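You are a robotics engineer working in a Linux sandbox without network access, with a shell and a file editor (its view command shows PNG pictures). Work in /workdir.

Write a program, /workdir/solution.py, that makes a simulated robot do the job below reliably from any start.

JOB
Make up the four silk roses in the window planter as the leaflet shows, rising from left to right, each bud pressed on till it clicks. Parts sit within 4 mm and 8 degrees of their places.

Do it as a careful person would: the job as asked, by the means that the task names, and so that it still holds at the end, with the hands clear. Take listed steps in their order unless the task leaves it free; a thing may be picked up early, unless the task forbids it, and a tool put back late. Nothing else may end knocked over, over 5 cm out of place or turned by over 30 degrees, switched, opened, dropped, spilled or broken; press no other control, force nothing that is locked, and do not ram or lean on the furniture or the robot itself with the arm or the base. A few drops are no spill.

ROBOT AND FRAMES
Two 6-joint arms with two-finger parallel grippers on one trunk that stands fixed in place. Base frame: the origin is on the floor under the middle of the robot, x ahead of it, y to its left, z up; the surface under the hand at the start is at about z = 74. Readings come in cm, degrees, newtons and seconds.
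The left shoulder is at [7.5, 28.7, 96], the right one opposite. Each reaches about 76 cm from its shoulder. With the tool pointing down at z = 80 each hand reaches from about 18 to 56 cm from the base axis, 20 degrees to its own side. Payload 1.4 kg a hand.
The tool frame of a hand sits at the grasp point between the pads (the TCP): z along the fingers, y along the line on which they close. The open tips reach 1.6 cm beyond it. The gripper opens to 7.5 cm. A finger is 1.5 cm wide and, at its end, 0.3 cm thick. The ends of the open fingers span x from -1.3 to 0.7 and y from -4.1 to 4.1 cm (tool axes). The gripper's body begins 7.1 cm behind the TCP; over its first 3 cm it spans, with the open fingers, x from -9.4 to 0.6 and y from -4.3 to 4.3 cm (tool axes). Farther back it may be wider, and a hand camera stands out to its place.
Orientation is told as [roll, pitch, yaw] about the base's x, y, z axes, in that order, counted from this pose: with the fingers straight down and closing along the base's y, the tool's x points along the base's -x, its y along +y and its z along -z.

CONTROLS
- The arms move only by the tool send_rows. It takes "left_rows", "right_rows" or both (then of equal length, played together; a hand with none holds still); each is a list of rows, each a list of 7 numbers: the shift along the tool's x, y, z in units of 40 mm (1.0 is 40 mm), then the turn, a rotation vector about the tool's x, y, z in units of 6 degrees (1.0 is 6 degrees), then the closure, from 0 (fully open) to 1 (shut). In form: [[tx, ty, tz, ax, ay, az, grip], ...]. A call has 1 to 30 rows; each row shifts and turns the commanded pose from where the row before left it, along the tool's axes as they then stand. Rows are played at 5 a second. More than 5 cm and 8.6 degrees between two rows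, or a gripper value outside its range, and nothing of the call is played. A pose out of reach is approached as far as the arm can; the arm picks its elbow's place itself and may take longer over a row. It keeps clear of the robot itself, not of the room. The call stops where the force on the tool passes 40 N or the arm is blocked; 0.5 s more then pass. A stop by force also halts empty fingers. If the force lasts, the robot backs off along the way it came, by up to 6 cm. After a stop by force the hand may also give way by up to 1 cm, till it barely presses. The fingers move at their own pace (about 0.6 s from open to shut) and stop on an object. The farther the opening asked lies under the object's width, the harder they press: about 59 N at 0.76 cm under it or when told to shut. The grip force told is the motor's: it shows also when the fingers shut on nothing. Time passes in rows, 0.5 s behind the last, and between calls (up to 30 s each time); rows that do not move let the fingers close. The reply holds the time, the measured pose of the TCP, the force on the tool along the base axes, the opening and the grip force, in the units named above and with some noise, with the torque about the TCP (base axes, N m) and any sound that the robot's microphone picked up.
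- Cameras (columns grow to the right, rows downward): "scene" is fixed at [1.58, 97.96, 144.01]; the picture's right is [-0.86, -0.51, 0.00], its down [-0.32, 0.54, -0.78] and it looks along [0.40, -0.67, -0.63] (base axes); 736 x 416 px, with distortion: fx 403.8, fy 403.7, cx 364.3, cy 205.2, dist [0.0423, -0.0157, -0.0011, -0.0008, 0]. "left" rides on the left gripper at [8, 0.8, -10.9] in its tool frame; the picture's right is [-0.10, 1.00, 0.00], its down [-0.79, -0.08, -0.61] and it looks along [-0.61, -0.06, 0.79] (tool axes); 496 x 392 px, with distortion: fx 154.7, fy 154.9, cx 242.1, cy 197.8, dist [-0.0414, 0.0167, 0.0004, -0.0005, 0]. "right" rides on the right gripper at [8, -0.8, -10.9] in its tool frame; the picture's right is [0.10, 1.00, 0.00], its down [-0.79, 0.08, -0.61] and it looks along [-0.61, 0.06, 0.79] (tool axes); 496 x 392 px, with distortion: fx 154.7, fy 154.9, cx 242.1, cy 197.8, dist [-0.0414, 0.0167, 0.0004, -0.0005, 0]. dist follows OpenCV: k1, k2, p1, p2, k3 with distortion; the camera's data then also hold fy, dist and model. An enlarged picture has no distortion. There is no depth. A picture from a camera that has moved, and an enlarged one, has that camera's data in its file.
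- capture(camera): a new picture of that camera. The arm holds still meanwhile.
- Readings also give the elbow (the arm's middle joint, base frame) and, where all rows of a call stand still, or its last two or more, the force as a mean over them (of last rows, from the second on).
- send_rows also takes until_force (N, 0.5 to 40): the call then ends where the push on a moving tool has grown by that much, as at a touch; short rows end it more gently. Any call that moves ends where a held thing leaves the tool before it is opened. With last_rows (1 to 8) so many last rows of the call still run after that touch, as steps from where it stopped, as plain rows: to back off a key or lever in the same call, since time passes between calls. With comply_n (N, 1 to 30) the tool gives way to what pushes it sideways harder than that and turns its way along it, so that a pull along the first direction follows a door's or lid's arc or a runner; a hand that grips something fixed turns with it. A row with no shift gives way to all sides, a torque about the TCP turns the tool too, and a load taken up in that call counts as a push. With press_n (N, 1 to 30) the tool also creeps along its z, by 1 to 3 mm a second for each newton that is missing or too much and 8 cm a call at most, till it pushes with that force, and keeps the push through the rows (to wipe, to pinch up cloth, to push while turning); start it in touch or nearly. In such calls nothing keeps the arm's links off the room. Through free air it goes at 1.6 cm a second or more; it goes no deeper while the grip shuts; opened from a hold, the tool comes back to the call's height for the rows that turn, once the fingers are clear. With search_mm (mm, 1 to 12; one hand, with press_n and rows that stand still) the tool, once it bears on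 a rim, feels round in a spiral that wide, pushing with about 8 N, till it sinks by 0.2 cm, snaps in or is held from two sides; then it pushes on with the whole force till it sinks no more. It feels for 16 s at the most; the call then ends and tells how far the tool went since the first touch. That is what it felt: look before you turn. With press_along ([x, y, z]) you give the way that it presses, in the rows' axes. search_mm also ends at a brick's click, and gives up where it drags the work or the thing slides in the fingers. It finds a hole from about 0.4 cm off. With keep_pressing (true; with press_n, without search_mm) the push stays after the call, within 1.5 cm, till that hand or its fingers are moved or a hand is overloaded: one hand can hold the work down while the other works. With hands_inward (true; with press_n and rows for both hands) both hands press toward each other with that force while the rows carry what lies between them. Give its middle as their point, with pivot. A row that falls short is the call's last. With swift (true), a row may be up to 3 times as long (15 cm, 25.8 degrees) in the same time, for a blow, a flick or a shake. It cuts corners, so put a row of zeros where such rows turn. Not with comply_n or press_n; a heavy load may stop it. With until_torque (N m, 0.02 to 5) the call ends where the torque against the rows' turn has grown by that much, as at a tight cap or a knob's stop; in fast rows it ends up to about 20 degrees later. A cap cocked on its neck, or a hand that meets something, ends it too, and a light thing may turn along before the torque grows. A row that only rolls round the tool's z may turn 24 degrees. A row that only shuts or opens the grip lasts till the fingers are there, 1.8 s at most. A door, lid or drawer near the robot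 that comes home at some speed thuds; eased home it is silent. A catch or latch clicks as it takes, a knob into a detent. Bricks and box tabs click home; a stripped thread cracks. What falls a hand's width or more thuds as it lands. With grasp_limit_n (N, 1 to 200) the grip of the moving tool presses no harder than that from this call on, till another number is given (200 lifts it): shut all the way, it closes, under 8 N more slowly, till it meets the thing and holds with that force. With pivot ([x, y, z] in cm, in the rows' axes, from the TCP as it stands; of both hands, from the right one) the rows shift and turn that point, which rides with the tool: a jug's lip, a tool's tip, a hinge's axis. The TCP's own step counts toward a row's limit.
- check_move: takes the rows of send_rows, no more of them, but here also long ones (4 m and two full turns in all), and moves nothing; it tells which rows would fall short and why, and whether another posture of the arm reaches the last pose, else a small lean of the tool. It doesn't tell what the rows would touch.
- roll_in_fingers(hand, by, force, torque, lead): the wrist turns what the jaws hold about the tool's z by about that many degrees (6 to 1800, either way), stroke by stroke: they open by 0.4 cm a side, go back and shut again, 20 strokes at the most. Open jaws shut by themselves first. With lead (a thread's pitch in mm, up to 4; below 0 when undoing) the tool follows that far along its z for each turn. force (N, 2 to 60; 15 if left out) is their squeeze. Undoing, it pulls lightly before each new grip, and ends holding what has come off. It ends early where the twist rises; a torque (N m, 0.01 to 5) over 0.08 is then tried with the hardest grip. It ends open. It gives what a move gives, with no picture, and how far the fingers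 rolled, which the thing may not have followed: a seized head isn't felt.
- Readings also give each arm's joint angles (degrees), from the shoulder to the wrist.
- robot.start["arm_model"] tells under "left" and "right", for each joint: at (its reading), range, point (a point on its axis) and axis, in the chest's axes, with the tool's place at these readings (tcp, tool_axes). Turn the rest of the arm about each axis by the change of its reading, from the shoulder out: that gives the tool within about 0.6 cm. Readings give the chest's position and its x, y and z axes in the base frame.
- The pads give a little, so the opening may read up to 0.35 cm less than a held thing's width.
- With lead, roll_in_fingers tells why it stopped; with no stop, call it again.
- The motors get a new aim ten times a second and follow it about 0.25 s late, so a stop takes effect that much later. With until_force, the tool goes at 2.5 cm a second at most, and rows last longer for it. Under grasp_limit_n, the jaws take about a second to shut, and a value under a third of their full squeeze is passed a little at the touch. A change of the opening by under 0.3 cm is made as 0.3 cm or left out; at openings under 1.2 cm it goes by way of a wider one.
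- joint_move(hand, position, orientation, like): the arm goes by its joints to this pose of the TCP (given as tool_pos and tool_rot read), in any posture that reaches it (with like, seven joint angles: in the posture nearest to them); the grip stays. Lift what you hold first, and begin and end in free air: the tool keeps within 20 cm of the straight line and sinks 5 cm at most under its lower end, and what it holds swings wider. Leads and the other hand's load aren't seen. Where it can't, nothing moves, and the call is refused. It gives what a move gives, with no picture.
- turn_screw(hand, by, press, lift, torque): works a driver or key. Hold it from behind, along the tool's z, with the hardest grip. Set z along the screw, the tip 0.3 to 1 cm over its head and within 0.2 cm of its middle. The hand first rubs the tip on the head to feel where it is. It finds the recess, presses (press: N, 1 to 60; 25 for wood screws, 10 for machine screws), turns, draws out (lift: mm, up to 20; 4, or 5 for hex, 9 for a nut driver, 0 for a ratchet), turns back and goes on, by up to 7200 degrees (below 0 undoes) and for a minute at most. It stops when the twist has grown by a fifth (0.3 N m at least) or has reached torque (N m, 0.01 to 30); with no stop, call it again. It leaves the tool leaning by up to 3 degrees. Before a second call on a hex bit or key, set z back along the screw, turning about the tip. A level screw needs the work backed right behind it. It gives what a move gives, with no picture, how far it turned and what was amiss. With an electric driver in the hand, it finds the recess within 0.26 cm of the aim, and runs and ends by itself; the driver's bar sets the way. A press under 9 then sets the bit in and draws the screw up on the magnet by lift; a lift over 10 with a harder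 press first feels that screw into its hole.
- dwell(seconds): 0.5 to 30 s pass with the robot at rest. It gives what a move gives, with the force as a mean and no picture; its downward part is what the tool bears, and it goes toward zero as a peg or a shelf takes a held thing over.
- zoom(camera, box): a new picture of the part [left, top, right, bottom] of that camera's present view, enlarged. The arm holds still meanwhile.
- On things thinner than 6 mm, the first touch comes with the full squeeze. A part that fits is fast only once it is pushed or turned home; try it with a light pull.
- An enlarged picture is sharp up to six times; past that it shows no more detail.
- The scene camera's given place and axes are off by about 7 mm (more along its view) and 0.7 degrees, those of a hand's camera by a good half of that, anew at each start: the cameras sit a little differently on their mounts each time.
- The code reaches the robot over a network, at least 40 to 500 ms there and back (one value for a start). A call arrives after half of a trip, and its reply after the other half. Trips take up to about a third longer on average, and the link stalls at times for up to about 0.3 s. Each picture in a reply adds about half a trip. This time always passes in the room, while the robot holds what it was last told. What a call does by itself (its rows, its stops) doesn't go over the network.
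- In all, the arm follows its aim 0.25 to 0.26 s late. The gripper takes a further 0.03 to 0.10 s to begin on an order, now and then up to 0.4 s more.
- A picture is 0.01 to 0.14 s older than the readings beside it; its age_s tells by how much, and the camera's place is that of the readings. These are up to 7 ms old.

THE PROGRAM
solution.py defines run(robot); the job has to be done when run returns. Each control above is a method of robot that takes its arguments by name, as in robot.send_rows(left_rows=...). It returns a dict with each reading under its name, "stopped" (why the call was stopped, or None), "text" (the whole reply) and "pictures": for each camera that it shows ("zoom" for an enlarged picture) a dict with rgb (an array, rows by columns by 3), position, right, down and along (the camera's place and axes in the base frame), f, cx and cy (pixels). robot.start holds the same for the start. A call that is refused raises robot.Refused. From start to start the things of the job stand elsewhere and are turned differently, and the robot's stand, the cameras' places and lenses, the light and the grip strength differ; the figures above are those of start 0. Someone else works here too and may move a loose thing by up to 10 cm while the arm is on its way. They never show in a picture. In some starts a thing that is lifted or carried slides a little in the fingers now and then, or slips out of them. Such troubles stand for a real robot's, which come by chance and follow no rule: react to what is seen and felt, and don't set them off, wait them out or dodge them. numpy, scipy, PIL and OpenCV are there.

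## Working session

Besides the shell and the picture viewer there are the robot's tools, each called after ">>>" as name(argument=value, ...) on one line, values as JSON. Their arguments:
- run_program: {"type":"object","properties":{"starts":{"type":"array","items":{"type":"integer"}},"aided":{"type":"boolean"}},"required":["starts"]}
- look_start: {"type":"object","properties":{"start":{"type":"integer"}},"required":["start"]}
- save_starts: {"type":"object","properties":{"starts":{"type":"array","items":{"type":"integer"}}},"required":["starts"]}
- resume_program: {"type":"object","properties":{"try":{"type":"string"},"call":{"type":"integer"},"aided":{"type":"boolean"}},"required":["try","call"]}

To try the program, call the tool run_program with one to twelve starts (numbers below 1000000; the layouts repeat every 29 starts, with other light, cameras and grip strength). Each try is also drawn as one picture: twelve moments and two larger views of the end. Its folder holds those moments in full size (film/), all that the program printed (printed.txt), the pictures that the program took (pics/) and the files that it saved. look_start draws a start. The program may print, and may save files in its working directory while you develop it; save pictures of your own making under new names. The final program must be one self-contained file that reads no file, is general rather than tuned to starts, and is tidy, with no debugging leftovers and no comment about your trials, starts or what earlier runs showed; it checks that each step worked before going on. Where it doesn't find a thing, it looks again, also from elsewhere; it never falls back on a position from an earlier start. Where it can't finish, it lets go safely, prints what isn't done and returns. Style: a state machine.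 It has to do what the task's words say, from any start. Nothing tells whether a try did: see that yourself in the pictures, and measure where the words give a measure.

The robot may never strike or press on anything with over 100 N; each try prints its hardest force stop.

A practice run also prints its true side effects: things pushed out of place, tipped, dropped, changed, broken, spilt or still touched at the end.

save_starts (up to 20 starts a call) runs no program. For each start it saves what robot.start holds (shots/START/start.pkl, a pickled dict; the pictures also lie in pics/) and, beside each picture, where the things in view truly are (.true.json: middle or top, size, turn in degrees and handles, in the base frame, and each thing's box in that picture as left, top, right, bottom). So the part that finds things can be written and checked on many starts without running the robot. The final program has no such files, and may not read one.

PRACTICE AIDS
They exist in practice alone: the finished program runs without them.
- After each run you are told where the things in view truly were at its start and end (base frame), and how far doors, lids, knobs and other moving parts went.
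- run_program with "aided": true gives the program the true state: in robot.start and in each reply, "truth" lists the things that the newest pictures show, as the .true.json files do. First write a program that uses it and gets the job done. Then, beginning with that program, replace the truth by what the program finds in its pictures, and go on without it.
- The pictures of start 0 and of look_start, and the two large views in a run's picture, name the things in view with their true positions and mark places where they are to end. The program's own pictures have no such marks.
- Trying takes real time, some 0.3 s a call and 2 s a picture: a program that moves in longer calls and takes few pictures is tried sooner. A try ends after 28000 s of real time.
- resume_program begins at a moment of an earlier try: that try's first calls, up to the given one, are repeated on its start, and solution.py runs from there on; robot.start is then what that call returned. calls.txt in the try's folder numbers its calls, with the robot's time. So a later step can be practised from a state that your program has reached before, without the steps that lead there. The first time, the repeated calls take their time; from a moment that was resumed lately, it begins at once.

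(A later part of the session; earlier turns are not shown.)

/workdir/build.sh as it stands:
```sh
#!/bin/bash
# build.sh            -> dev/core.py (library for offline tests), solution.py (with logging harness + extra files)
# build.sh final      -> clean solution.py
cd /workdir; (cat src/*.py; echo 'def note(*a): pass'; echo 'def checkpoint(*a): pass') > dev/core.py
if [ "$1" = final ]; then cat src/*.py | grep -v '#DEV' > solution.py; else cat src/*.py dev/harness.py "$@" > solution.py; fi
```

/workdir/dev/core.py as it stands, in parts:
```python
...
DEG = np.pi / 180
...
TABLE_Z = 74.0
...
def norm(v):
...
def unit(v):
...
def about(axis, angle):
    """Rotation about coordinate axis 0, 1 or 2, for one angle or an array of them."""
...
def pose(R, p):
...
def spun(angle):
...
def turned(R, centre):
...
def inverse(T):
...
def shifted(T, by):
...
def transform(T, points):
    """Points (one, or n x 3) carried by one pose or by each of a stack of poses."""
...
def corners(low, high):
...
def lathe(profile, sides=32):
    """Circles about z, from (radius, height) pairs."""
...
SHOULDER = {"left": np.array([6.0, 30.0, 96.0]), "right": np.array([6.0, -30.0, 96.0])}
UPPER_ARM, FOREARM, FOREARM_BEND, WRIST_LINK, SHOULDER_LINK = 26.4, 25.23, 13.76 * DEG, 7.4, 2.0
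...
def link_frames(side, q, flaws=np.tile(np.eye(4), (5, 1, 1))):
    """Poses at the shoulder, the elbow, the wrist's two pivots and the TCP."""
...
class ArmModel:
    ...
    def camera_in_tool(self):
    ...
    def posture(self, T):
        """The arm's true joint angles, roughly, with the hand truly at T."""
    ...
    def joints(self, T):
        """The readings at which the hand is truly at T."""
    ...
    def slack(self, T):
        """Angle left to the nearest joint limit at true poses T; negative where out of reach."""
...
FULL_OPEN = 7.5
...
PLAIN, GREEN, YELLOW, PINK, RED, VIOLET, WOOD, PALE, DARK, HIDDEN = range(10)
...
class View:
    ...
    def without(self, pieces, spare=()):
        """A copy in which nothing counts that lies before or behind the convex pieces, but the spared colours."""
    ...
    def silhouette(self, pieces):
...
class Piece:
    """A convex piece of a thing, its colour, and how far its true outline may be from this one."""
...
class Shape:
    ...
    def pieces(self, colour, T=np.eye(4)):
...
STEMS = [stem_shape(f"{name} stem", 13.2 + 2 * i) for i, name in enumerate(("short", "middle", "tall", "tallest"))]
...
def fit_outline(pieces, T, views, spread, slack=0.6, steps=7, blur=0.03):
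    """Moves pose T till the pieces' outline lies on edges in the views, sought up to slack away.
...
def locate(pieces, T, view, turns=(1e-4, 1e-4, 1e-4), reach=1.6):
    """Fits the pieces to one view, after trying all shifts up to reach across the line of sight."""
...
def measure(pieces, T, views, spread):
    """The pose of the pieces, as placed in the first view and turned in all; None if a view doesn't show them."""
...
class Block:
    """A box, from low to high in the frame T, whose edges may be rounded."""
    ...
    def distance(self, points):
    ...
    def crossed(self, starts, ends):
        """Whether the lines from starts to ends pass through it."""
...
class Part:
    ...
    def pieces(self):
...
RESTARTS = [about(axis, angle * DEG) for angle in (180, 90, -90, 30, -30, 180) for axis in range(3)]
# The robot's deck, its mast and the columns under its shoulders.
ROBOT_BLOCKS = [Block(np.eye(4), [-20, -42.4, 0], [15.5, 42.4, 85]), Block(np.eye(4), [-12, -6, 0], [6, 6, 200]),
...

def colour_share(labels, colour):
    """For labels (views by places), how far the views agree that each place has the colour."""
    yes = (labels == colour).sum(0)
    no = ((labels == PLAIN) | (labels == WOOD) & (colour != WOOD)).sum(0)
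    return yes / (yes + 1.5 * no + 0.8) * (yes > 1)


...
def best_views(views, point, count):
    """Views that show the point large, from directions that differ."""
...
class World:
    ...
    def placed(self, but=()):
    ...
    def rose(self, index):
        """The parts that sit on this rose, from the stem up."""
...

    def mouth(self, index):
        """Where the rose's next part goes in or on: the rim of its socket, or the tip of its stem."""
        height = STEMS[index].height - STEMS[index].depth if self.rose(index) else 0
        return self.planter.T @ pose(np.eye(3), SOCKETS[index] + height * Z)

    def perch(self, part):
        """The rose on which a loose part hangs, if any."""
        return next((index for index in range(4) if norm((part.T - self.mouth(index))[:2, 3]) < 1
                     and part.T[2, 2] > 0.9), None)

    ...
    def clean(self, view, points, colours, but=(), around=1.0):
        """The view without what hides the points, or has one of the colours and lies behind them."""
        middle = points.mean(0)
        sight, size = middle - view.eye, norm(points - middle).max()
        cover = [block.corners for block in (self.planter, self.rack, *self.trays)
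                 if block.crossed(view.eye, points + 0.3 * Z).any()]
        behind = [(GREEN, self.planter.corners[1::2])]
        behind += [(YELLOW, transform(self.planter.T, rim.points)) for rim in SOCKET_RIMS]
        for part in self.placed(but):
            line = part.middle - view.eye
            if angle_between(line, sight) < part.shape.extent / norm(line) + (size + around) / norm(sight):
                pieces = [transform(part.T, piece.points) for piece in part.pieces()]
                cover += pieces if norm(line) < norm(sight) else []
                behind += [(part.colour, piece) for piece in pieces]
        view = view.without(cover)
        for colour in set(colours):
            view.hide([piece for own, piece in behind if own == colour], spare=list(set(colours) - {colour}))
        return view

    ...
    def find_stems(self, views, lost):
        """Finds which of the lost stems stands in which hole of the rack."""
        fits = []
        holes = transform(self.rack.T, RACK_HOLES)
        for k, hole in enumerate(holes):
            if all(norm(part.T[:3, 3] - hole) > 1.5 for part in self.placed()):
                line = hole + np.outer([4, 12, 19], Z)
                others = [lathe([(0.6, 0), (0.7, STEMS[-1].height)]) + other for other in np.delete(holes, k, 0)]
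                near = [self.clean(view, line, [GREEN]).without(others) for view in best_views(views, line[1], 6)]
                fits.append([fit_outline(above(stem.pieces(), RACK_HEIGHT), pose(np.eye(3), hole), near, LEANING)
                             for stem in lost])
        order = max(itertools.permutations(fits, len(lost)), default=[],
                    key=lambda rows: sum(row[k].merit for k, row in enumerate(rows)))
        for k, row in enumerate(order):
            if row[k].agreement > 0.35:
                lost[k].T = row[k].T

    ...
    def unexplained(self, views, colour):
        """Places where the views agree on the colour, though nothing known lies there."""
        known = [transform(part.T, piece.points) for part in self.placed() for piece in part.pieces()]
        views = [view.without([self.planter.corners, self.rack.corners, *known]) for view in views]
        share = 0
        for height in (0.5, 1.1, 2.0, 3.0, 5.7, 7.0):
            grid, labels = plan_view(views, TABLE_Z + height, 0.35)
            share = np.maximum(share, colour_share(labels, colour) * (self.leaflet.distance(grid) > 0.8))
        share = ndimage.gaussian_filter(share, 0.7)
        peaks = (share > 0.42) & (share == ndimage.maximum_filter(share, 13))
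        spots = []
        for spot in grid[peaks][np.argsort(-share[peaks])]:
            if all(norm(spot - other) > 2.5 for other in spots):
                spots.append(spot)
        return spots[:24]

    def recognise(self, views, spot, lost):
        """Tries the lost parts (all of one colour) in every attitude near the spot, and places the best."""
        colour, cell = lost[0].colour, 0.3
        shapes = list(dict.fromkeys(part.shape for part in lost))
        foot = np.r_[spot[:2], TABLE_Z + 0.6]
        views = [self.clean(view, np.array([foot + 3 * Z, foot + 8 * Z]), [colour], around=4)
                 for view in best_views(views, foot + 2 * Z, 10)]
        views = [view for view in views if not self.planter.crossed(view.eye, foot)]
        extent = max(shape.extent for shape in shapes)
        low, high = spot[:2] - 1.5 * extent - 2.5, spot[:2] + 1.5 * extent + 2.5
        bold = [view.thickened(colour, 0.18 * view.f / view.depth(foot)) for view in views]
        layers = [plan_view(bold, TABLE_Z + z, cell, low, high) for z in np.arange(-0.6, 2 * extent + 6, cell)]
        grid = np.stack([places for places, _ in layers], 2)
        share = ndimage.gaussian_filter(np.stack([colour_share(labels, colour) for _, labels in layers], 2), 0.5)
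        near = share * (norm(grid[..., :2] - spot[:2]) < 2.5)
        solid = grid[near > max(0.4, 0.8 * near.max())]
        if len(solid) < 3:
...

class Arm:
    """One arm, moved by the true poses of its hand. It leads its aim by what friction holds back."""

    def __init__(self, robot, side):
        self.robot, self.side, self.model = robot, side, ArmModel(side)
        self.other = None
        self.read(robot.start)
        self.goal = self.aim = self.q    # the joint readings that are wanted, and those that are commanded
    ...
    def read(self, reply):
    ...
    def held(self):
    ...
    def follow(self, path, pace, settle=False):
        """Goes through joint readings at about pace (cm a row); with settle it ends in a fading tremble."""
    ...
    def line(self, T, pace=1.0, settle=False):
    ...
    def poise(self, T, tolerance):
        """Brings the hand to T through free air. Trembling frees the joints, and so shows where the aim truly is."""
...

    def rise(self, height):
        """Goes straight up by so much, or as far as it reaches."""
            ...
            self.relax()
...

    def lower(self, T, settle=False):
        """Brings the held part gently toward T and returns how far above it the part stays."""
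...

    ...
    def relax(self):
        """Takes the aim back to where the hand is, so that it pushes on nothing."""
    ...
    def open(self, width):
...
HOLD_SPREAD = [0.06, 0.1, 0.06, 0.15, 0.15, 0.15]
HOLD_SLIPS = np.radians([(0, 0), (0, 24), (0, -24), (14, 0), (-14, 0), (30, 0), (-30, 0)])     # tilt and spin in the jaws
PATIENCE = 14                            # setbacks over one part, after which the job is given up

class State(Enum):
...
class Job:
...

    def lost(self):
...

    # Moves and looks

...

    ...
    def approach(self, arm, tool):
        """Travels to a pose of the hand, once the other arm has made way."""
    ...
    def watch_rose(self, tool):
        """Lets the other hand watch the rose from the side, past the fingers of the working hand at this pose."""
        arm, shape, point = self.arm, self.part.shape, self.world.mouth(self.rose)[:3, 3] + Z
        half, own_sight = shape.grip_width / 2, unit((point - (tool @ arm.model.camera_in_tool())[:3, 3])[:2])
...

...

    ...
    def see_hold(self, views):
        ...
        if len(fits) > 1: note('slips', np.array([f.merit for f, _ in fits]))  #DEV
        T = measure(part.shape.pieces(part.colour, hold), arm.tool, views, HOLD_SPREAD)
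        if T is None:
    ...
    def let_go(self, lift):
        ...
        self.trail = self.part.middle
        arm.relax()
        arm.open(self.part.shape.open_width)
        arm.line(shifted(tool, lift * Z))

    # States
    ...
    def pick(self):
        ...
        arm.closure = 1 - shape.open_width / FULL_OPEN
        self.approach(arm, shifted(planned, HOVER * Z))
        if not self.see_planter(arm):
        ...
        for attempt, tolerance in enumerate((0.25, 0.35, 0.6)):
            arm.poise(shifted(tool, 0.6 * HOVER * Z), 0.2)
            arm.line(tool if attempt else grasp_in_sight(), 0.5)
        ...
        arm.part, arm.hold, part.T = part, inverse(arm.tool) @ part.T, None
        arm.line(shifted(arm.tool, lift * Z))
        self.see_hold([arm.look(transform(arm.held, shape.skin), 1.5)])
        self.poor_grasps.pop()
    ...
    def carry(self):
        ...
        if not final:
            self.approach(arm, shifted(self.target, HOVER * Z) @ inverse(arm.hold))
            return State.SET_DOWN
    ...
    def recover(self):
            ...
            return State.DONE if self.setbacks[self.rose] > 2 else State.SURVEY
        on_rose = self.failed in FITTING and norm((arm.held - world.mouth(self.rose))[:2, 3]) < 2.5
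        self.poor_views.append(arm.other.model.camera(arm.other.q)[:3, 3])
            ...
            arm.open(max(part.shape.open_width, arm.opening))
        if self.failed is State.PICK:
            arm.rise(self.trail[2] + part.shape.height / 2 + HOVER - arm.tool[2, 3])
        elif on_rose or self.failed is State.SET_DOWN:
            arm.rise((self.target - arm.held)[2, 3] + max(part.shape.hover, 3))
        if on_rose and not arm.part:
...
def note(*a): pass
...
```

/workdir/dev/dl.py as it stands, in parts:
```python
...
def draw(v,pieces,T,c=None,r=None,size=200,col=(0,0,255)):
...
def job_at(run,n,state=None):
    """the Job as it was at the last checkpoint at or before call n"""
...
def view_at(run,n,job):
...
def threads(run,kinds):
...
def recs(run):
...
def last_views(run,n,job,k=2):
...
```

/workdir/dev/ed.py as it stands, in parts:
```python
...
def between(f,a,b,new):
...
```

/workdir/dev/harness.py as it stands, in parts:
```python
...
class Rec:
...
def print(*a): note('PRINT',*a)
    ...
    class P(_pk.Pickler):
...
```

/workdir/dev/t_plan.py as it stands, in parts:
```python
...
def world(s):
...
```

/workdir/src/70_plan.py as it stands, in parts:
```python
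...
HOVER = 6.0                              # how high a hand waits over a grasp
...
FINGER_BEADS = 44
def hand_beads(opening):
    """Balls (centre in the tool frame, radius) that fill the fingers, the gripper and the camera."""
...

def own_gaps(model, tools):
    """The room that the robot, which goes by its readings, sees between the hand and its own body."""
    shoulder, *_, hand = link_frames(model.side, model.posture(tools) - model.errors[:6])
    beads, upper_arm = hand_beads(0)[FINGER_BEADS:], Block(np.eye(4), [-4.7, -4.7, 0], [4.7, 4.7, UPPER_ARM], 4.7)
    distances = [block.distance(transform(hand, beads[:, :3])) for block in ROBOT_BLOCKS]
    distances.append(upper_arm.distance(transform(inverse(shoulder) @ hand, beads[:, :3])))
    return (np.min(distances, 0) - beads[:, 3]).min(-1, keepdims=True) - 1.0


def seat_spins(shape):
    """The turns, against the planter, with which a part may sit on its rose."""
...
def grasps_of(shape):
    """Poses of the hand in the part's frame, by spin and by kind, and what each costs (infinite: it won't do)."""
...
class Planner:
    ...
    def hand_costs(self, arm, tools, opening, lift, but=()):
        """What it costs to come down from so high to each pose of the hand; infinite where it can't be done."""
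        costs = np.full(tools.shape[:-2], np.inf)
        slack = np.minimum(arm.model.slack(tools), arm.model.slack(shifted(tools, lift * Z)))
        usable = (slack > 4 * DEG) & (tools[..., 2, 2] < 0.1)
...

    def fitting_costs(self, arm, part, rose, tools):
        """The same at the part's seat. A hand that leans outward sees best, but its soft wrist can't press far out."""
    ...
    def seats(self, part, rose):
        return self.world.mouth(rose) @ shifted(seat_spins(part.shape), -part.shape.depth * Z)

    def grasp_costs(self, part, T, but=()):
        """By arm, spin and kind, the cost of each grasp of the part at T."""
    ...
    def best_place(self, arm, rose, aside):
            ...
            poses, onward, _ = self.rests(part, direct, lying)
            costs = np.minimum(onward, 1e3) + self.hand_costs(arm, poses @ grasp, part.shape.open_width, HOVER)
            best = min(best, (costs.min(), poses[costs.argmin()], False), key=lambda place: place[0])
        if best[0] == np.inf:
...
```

View /workdir/pics/m.png

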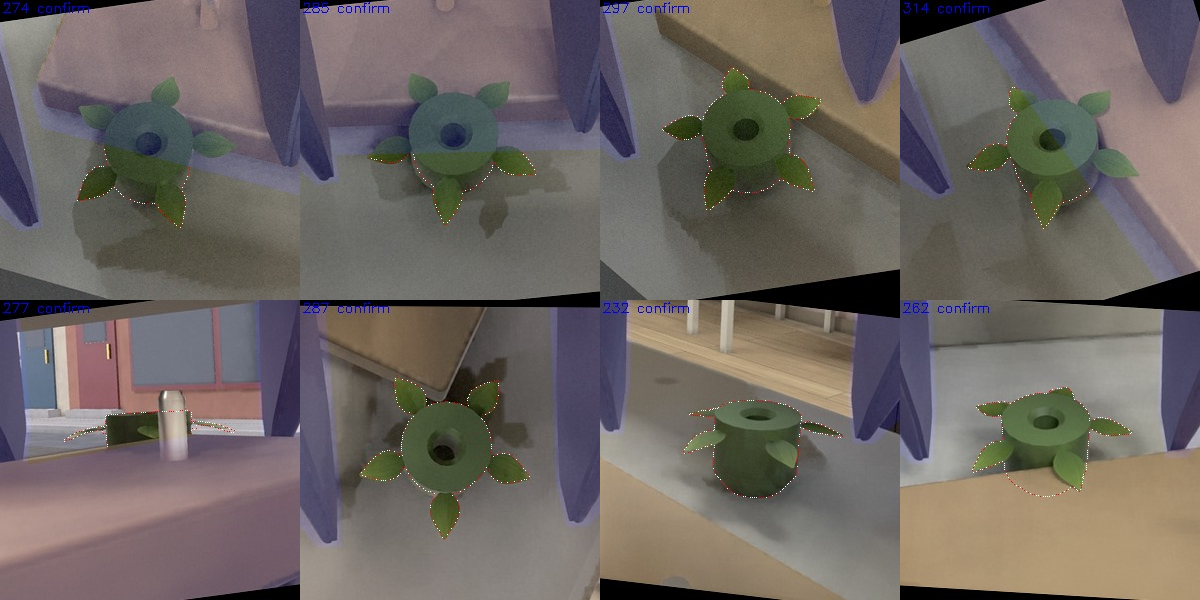

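```bash
cd /workdir && cat > /tmp/e4.py <<'EOF'
import sys,re;sys.path.insert(0,'dev');from ed import *
between(50,"# The robot's deck, its mast","\n\n\ndef colour_share",'''# The robot's deck, which overhangs the table's edge, its mast and the columns under its shoulders.
DECK = Block(np.eye(4), [-20, -42.4, 79.5], [15.5, 42.4, 85])
ROBOT_BLOCKS = [DECK, Block(np.eye(4), [-12, -6, 0], [4, 6, 200]),
                *(Block(pose(np.eye(3), top), [-5.6, -5.6, -20], [5.6, 5.6, 5.6], 5.6) for top in SHOULDER.values())]''')
sub(50,'''    def mouth(self, index):
        """Where the rose's next part goes in or on: the rim of its socket, or the tip of its stem."""
        height = STEMS[index].height - STEMS[index].depth if self.rose(index) else 0
''','''    def mouth(self, index, shape):
        """Where such a part goes in or on the rose: the rim of its socket, or the tip of its stem."""
        height = 0 if shape in STEMS else STEMS[index].height - STEMS[index].depth
''')
sub(50,"self.mouth(index)","self.mouth(index, part.shape)",0)
sub(70,"self.world.mouth(rose)","self.world.mouth(rose, part.shape)")
sub(80,"self.world.mouth(self.rose)[:3, 3]","self.mouth()")
sub(80,"world.mouth(self.rose)[:3, 3]","self.mouth()")
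sub(80,"norm((arm.held - world.mouth(self.rose))[:2, 3])","norm(arm.held[:2, 3] - self.mouth()[:2])")
sub(80,"    # Moves and looks",'''    def mouth(self):
        return self.world.mouth(self.rose, self.part.shape)[:3, 3]

    # Moves and looks''')
sub(50,'''        cover = [block.corners for block in (self.planter, self.rack, *self.trays)
                 if block.crossed(view.eye, points + 0.3 * Z).any()]''','''        ends = points + 0.3 * Z + 0.5 * unit(view.eye - points)
        cover = [block.corners for block in (self.planter, self.rack, *self.trays) if block.crossed(view.eye, ends).any()]
        cover += [DECK.corners + 0.3 * X] if DECK.crossed(view.eye - 0.6 * X, points).any() else []''')
sub(50,"view.without([self.planter.corners, self.rack.corners, *known])","view.without([self.planter.corners, self.rack.corners, DECK.corners, *known])")
sub(50,'''        views = [self.clean(view, np.array([foot + 3 * Z, foot + 8 * Z]), [colour], around=4)
                 for view in best_views(views, foot + 2 * Z, 10)]
        views = [view for view in views if not self.planter.crossed(view.eye, foot)]
''','''        views = [view for view in views if not any(block.crossed(view.eye, foot) for block in (self.planter, DECK))]
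        views = [self.clean(view, np.array([foot + 3 * Z, foot + 8 * Z]), [colour], around=4)
                 for view in best_views(views, foot + 2 * Z, 9)]
''')
# planner
sub(70,"hand_beads(0)[FINGER_BEADS:]","hand_beads(FULL_OPEN)")
sub(70,'''def seat_spins(shape):''','''def raised(tools, height):
    """The hand so far above these poses; close to the robot it also backs away from the deck."""
    away = np.clip(DECK.high[0] + 6.5 - tools[..., 0, 3:], 0, np.maximum(0.8 * (height - 1.2), 0))
    return shifted(tools, height * Z + away * X)


def seat_spins(shape):''')
between(70,"        slack = np.minimum(arm.model.slack(tools), arm","    def fitting_costs",'''        slack = np.minimum(arm.model.slack(tools), arm.model.slack(raised(tools, lift)))
        usable = (slack > 4 * DEG) & (tools[..., 2, 2] < 0.1)
        tools = tools[usable]
        eyes = transform(tools, arm.model.camera_in_tool()[:3, 3]) + Z
        unseen = sum(block.crossed(eyes, transform(tools, Z)) for block in (self.world.planter, self.world.rack, DECK))
        gaps = self.gaps(arm, tools, opening, but=but, lift=lift, far=6.0)
        for height in np.linspace(0, lift, 5)[1:]:
            close = gaps[:, -1] < 6
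            gaps[close, -1:] = np.minimum(gaps[close, -1:], own_gaps(arm.model, raised(tools[close], height)))
        gaps[:, FINGER_BEADS:] -= 0.3
        tight = np.where(gaps.min(1) > -0.2, 10 * (np.maximum(0.7 - gaps, 0) ** 3).sum(1), np.inf)
        costs[usable] = 8 * DEG / slack[usable] + (tools[:, 2, 1] / 0.35) ** 2 + 2 * unseen + tight
        return costs

''')
between(70,"def own_gaps(","def raised(",'''def own_gaps(model, tools):
    """The room between the hand and the robot's body, both truly and as the robot reckons it from its readings."""
    shoulder, *_, read = link_frames(model.side, model.posture(tools) - model.errors[:6])
    beads, upper_arm = hand_beads(FULL_OPEN), Block(np.eye(4), [-4.7, -4.7, 0], [4.7, 4.7, UPPER_ARM], 4.7)
    distances = [block.distance(transform(hand, beads[:, :3])) for block in ROBOT_BLOCKS for hand in (read, tools)]
    distances.append(upper_arm.distance(transform(inverse(shoulder) @ read, beads[:, :3])))
    return (np.min(distances, 0) - beads[:, 3]).min(-1, keepdims=True) - 1.0


''')
sub(70,'''            costs = np.minimum(onward, 1e3) + self.hand_costs(arm, poses @ grasp, part.shape.open_width, HOVER)
''','''            beads = hand_beads(part.shape.open_width)
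            drops = np.maximum(TABLE_Z + 0.2 - (transform(poses @ grasp, beads[:, :3])[..., 2] - beads[:, 3]).min(1), 0)
            poses = shifted(poses, np.outer(drops, Z))
            costs = np.minimum(onward, 1e3) + 30 * drops
            costs += self.hand_costs(arm, poses @ grasp, part.shape.open_width, HOVER)
''')
# move raised() before Arm
s=open('src/70_plan.py').read();i=s.index('def raised(');j=s.index('def seat_spins');f=s[i:j];open('src/70_plan.py','w').write(s[:i]+s[j:])
sub(60,"class Arm:",f+"class Arm:")
between(60,"    def rise(","    def lower(",'''    def rise(self, start, height):
        """Goes up from the pose start by so much, or as far as it reaches."""
        tools = raised(start, np.arange(0.4, height + 0.4, 0.4)[:, None])
        if len(tools) and (reached := self.model.slack(tools) > DEG).any():
            self.follow(self.model.joints(tools[reached]), 1.0)

''')
sub(80,"        arm.line(shifted(tool, lift * Z))\n","        arm.rise(tool, lift)\n")
sub(80,"        arm.line(shifted(arm.tool, lift * Z))\n","        arm.rise(arm.tool, lift)\n")
sub(80,"self.approach(arm, shifted(planned, HOVER * Z))","self.approach(arm, raised(planned, HOVER))")
sub(80,"arm.poise(shifted(tool, 0.6 * HOVER * Z), 0.2)","arm.poise(raised(tool, 0.6 * HOVER), 0.2)")
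sub(80,"self.approach(arm, shifted(self.target, HOVER * Z) @ inverse(arm.hold))","self.approach(arm, raised(self.target @ inverse(arm.hold), HOVER))")
sub(80,'''        if self.failed is State.PICK:
            arm.rise(self''','''        arm.relax()
        if self.failed is State.PICK:
            arm.rise(arm.tool, self''')
sub(80,"arm.rise((self.target - arm.held)","arm.rise(arm.tool, (self.target - arm.held)")
between(80,"        fits = []\n        for pivot, spin","        T = measure(part.shape.pieces(part.colour, hold)",'''        hold, tool = arm.hold, arm.tool
        best = locate(part.shape.pieces(part.colour, hold), tool, views[0], HOLD_SPREAD[:3])
        for tilt, spin in HOLD_SLIPS if best.agreement < 0.75 else ():
            slipped = turned(about(1, tilt), 0.8 * Z) @ arm.hold @ spun(spin)
            fit = fit_outline(part.shape.pieces(part.colour, slipped), tool, views[:1], SLIP_SPREAD, 0.8, 9)
            if fit.merit > 1.3 * best.merit:
                best, hold = fit, inverse(tool) @ fit.T @ slipped
                note('slipped', tilt / DEG, spin / DEG, fit)  #DEV
''')
between(80,"HOLD_SLIPS =","PATIENCE =",'''SLIP_SPREAD = [0.2, 0.2, 0.2, 0.25, 0.25, 0.25]
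HOLD_SLIPS = np.radians(list(itertools.product((0, 18, -18, 36, -36), (0, 24, -24))))     # tilts and spins in the jaws
''')
EOF
python /tmp/e4.py && ./build.sh && cd dev && cat > t_cost.py <<'EOF'
from dl import *
def explain(run,pat,hit=0,top=5):
    L=open(f'../runs/{run}/log.txt').read().split('\n');i=[i for i,l in enumerate(L) if l.startswith('choose') and pat in l][hit]
    n=int(L[i-1].split()[3]);j=job_at(run,n,'CHOOSE');W,P=j.world,j.planner
    c=np.array(L[i].split('[')[1].split(']')[0].split(),float);p=min(W.placed(),key=lambda p:norm(p.middle-c));print(run,L[i],'tray',min(b.distance(p.middle) for b in W.trays).round(2))
    C=P.grasp_costs(p,p.T);G,own=grasps_of(p.shape);nk=40
    for f in np.argsort(C.ravel())[:top]:
        s,sp,k=np.unravel_index(f,C.shape);a=j.arms[s];t=p.T@G[sp,k];g=P.gaps(a,t[None],p.shape.open_width,lift=6)[0]
        print('  ',a.side,'cost %.1f pt %d own %.1f lean %.0f yaw %.0f'%(C[s,sp,k],k//nk,own[sp,k],np.arctan2(-t[2,0],-t[2,2])/DEG,np.arctan2(-t[0,1],t[1,1])/DEG),'finger',np.sort(g[:44])[:4],'body %.1f'%g[44:-1].min(),'self',np.array([own_gaps(a.model,raised(t,h))[0] for h in(0,1.5,3,6)]))
    return j,p
if __name__=='__main__':
    explain('016_start17','21.66');explain('016_start17','21.62');explain('016_start2','19.72',top=3);explain('016_start11','21.57',top=3);explain('016_start3','calyx [18',top=3);explain('016_start28','calyx [18',top=3);explain('016_start17','red bud',top=3);explain('016_start8','calyx [20',top=3)
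EOF
python t_cost.py
```

```text
016_start17 choose calyx [21.66 30.36 74.92] tilt 0.00 left 22.69 tray 0.89
   left cost 16.2 pt 1 own 2.5 lean -9 yaw 29 finger [-0.18 -0.05  0.21  0.31] body 1.1 self [0.92 1.15 1.58 1.59]
   left cost 19.6 pt 1 own 3.0 lean -9 yaw 17 finger [-0.18 -0.04  0.21  0.31] body 0.4 self [0.54 0.73 0.73 0.74]
   left cost 20.7 pt 1 own 2.5 lean 0 yaw 41 finger [-0.11 -0.11 -0.11  0.36] body 1.6 self [0.62 0.93 1.48 1.89]
   left cost 20.8 pt 1 own 2.5 lean -9 yaw 5 finger [-0.18 -0.05  0.04  0.21] body 0.7 self [0.74 0.74 0.74 0.74]
   left cost 20.9 pt 1 own 2.5 lean -9 yaw 41 finger [-0.18 -0.11 -0.03  0.21] body 2.2 self [1.44 1.68 2.08 2.23]
016_start17 choose calyx [21.62 29.85 74.82] tilt 0.00 left 24.55 tray 0.93
   left cost 16.7 pt 1 own 3.0 lean -9 yaw 9 finger [-0.1   0.12  0.25  0.34] body 0.9 self [0.23 0.46 0.46 0.47]
   right cost inf pt 1 own 2.5 lean -108 yaw -3 finger [-9.57 -9.57 -7.17 -7.17] body -11.9 self [-3.88 -3.91 -3.69 -2.78]
   right cost inf pt 1 own 2.5 lean -117 yaw -3 finger [-10.02 -10.02  -7.77  -7.77] body -14.3 self [-4.24 -3.79 -3.15 -3.43]
   right cost inf pt 1 own 2.5 lean -126 yaw -3 finger [-10.22 -10.22  -8.18  -8.18] body -16.3 self [-3.95 -3.52 -3.24 -4.06]
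   right cost inf pt 1 own 2.5 lean -135 yaw -3 finger [-10.16 -10.16  -8.38  -8.38] body -18.0 self [-3.84 -3.48 -3.75 -4.54]
016_start2 choose calyx [19.72 26.92 74.76] tilt 7.95 right 5.94 tray 0.7
   left cost 4.3 pt 1 own 2.5 lean -10 yaw -34 finger [0.7  0.75 0.81 0.83] body 0.6 self [0.59 0.83 2.03 1.75]
   left cost 5.1 pt 0 own 0.0 lean -10 yaw -34 finger [0.4  0.48 0.49 0.57] body 0.4 self [0.37 0.61 1.81 1.91]
   left cost 8.7 pt 1 own 2.5 lean -15 yaw 26 finger [0.04 0.16 0.28 0.39] body 0.8 self [0.9  1.12 2.26 2.46]
016_start11 choose calyx [21.57  2.46 74.81] tilt 0.00 left 4.01 tray 2.96
   left cost 0.9 pt 0 own 0.0 lean -9 yaw 24 finger [0.42 0.42 0.5  0.5 ] body 2.0 self [1.29 2.57 3.24 3.06]
   left cost 0.9 pt 0 own 0.0 lean -9 yaw 36 finger [0.42 0.42 0.5  0.5 ] body 2.3 self [1.2  1.81 2.52 2.4 ]
   right cost 0.9 pt 0 own 0.0 lean -9 yaw -36 finger [0.42 0.42 0.5  0.5 ] body 2.3 self [0.99 1.84 2.56 2.54]
016_start3 choose calyx [18.12 -0.69 74.78] tilt 0.00 left 7.39 tray 10.01
   left cost 1.0 pt 0 own 0.0 lean -18 yaw 4 finger [0.38 0.38 0.53 0.53] body 3.2 self [1.18 1.04 1.82 3.39]
   left cost 1.0 pt 0 own 0.0 lean -27 yaw 4 finger [0.38 0.38 0.6  0.6 ] body 2.7 self [1.81 1.38 1.89 3.21]
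   left cost 1.0 pt 0 own 0.0 lean -18 yaw -8 finger [0.38 0.38 0.53 0.53] body 3.2 self [1.2  0.98 1.77 3.43]
016_start28 choose calyx [18.5  12.92 74.88] tilt 0.00 left 7.15 tray 7.11
   left cost 1.7 pt 0 own 0.5 lean -18 yaw 21 finger [0.48 0.48 0.62 0.62] body 0.8 self [0.66 0.58 1.38 3.12]
   left cost 2.9 pt 0 own 0.0 lean -9 yaw -3 finger [0.35 0.5  0.5  0.57] body 2.2 self [1.05 1.07 2.02 4.19]
   left cost 3.7 pt 0 own 0.0 lean -9 yaw 9 finger [0.5  0.5  0.57 0.57] body 1.9 self [0.5  0.55 1.54 3.74]
016_start17 choose red bud [21.25 -1.3  75.89] tilt 0.00 left 2.97 tray 6.62
   left cost 0.2 pt 0 own 0.0 lean 0 yaw 12 finger [0.81 0.81 0.81 0.81] body 2.7 self [1.69 2.52 3.31 3.32]
   left cost 0.2 pt 0 own 0.0 lean -9 yaw 24 finger [0.8  0.81 0.81 0.82] body 3.7 self [1.88 1.95 2.48 2.48]
   left cost 0.2 pt 0 own 0.0 lean 0 yaw -0 finger [0.8  0.81 0.81 0.81] body 2.7 self [1.69 3.19 4.03 4.03]
016_start8 choose calyx [20.51 38.15 76.11] tilt 0.00 left 3.68 tray 1.01
   left cost 0.2 pt 0 own 0.0 lean -18 yaw 5 finger [0.6  0.71 0.72 0.78] body 1.8 self [2.72 3.28 3.62 2.98]
   left cost 0.3 pt 0 own 0.0 lean -9 yaw 5 finger [0.62 0.69 0.71 0.77] body 3.2 self [1.8  1.98 2.6  2.6 ]
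   left cost 0.3 pt 0 own 0.0 lean -9 yaw -7 finger [0.62 0.69 0.69 0.71] body 3.2 self [1.95 2.95 3.52 3.57]
```

```bash
cd /workdir/dev && cat > /tmp/t.py <<'EOF'
import sys;sys.path.insert(0,'.')
from t_cost import *
j,p=explain('016_start17','21.62',top=1);P=j.planner;a=j.arms[0];G,own=grasps_of(p.shape);T=p.T@G
print([np.arctan2(b.T[1,0],b.T[0,0])/DEG for b in j.world.trays],[b.T[:3,3] for b in j.world.trays],np.arctan2(p.T[1,1],p.T[0,1])/DEG%72)
lean=np.arctan2(-T[...,2,0],-T[...,2,2])/DEG;yaw=np.arctan2(-T[...,0,1],T[...,1,1])/DEG
for sp,k in np.argwhere((lean<-5)&(lean>-30)&(abs(yaw)<25)):
    if k<40: continue
    t=T[sp,k];g=P.gaps(a,t[None],p.shape.open_width,lift=6)[0]
    print('own %.1f lean %.0f yaw %.0f'%(own[sp,k],lean[sp,k],yaw[sp,k]),transform(inverse(G[sp,k]),1.25*Z),'finger',np.sort(g[:44])[:3],g[:44].argmin(),'body %.1f'%g[44:-1].min(),'self',np.array([own_gaps(a.model,raised(t,h))[0] for h in(0,1.5,3,6)]),a.model.slack(t)/DEG)
EOF
python /tmp/t.py
```

```text
016_start17 choose calyx [21.62 29.85 74.82] tilt 0.00 left 24.55 tray 0.93
   left cost 16.7 pt 1 own 3.0 lean -9 yaw 9 finger [-0.1   0.12  0.25  0.34] body 0.9 self [0.23 0.46 0.46 0.47]
[np.float64(-91.10783352045516), np.float64(-92.83505336982968), np.float64(-87.59409037487148)] [array([24.96, 20.04, 73.93]), array([ 29.97, -10.58,  73.9 ]), array([32.97, 52.69, 74.  ])] 26.584364304990658
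own 3.0 lean -9 yaw 9 [-0.05  0.    1.25] finger [-0.1   0.12  0.25] 0 body 0.9 self [0.23 0.46 0.46 0.47] 29.942073498993814
own 3.0 lean -18 yaw 9 [-0.05  0.    1.25] finger [-0.06 -0.03  0.19] 0 body -1.4 self [2.41 2.47 2.47 1.42] 38.53979107225463
own 3.0 lean -27 yaw 9 [-0.05  0.    1.25] finger [-0.18  0.    0.1 ] 6 body -3.3 self [3.81 4.24 3.53 2.5 ] 45.91624497381161
own 2.5 lean -9 yaw 21 [ 0.5  -0.    1.34] finger [-0.28 -0.2  -0.13] 0 body 0.1 self [1.25 1.25 1.25 1.25] 30.5867103746127
own 2.5 lean -18 yaw 21 [ 0.48 -0.    1.42] finger [-0.34 -0.2  -0.05] 0 body -3.3 self [2.75 3.22 3.22 2.12] 39.056538936551945
own 2.5 lean -27 yaw 21 [0.44 0.   1.5 ] finger [-0.4  -0.18 -0.18] 0 body -3.8 self [4.25 4.3  3.78 3.11] 45.9941293083583
own 2.5 lean -9 yaw -15 [-0.6   0.    1.16] finger [0.12 0.24 0.45] 7 body -0.6 self [0.05 0.28 0.8  0.81] 28.269339387201978
own 2.5 lean -18 yaw -15 [-0.58  0.    1.08] finger [-0.03  0.28  0.37] 7 body -3.6 self [2.05 2.29 2.63 1.74] 36.68448597063889
own 2.5 lean -27 yaw -15 [-0.54  0.    1.  ] finger [-0.18  0.1   0.3 ] 7 body -4.1 self [3.38 3.8  3.4  2.56] 45.09934967947906
own 2.5 lean -9 yaw -3 [-0.6   0.    1.16] finger [0.32 0.51 0.62] 7 body -0.1 self [-0.41 -0.17  0.38  0.38] 28.710638554892775
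own 2.5 lean -18 yaw -3 [-0.58 -0.    1.08] finger [0.23 0.37 0.37] 7 body -2.4 self [1.82 2.06 2.41 1.39] 37.27131347957009
own 2.5 lean -27 yaw -3 [-0.54 -0.    1.  ] finger [0.1  0.1  0.19] 12 body -3.1 self [3.42 4.04 3.42 2.36] 45.80045075664894
```

```bash
cd /workdir/dev && cat > t_moss.py <<'EOF'
from dl import *
ims=[]
def hsv(v):
    b=cv2.GaussianBlur(v.rgb.astype(np.float32),(0,0),0.8)/v.model.white.astype(np.float32);return cv2.split(cv2.cvtColor(b,cv2.COLOR_RGB2HSV))
def show(v,W,c,r=7):
    h,s,val=hsv(v);top=(v.silhouette([W.planter.corners[1::2]])>0)&(v.labels==GREEN)
    if top.sum()<50: return
    m=np.median(s[top]);print('sat',np.percentile(s[top],[10,25,50,75,90]),'hue',np.percentile(h[top],[10,50,90]),'val',np.percentile(val[top],[10,50,90]))
    p=[Piece(c+0.01*lathe([(1,0),(1,1)]),GREEN,0)];ims.append(draw(v,p,np.eye(4),c,r,240));u=copy.copy(v)
    u.rgb=cv2.applyColorMap(np.clip((s-m)*600+90,0,255).astype(np.uint8),cv2.COLORMAP_JET)[...,::-1].copy();ims.append(draw(u,p,np.eye(4),c,r,240))
run='016_start8';j=job_at(run,1500);R=recs(run);c=np.array([42.8,32.2,79.6])
V=[view_at(run,n,j) for n in range(345,470) if R[n][0]=='zoom']
for v in best_views(V,c,6): show(v,j.world,c)
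for s in (2,3,11,17,22,23,24,25,26):
    run=f'016_start{s}';n=threads(run,['calyx'])[0][0];j=job_at(run,n);v=last_views(run,n,j)[0];show(v,j.world,j.mouth()-6*Z,9)
ims+=[ims[0]*0]*(-len(ims)%6)
cv2.imwrite('../pics/m.png',np.vstack([np.hstack(ims[i:i+6]) for i in range(0,len(ims),6)]))
EOF
python t_moss.py
```

```text
sat [0.21 0.26 0.43 0.5  0.55] hue [78.67 88.08 91.86] val [21.06 38.74 50.04]
sat [0.29 0.32 0.37 0.45 0.52] hue [78.4  85.13 89.93] val [37.98 52.99 62.53]
sat [0.32 0.34 0.36 0.4  0.63] hue [81.03 84.96 88.75] val [38.54 50.28 55.92]
sat [0.24 0.28 0.32 0.41 0.57] hue [82.8  88.16 92.91] val [42.33 57.61 69.41]
sat [0.23 0.26 0.3  0.38 0.6 ] hue [80.75 87.9  92.65] val [37.37 52.31 60.6 ]
sat [0.22 0.25 0.28 0.44 0.51] hue [84.02 90.35 95.58] val [35.1  52.05 62.03]
sat [0.38 0.48 0.54 0.57 0.58] hue [86.46 90.46 96.02] val [48.88 57.81 65.73]
sat [0.25 0.27 0.29 0.43 0.51] hue [81.98 87.56 96.37] val [38.75 56.29 66.21]
sat [0.23 0.24 0.25 0.27 0.36] hue [85.05 87.34 91.  ] val [60.27 68.   75.24]
sat [0.24 0.26 0.28 0.47 0.53] hue [84.34 90.64 97.22] val [31.72 48.96 56.36]
sat [0.3  0.32 0.35 0.46 0.61] hue [80.5  85.19 93.27] val [45.04 49.79 57.86]
sat [0.24 0.26 0.28 0.46 0.52] hue [81.83 85.87 95.69] val [30.31 49.5  54.12]
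sat [0.41 0.5  0.57 0.59 0.6 ] hue [85.26 88.16 95.53] val [51.45 57.69 67.83]
sat [0.28 0.3  0.31 0.36 0.52] hue [82.07 84.77 92.41] val [40.56 46.2  50.24]
```

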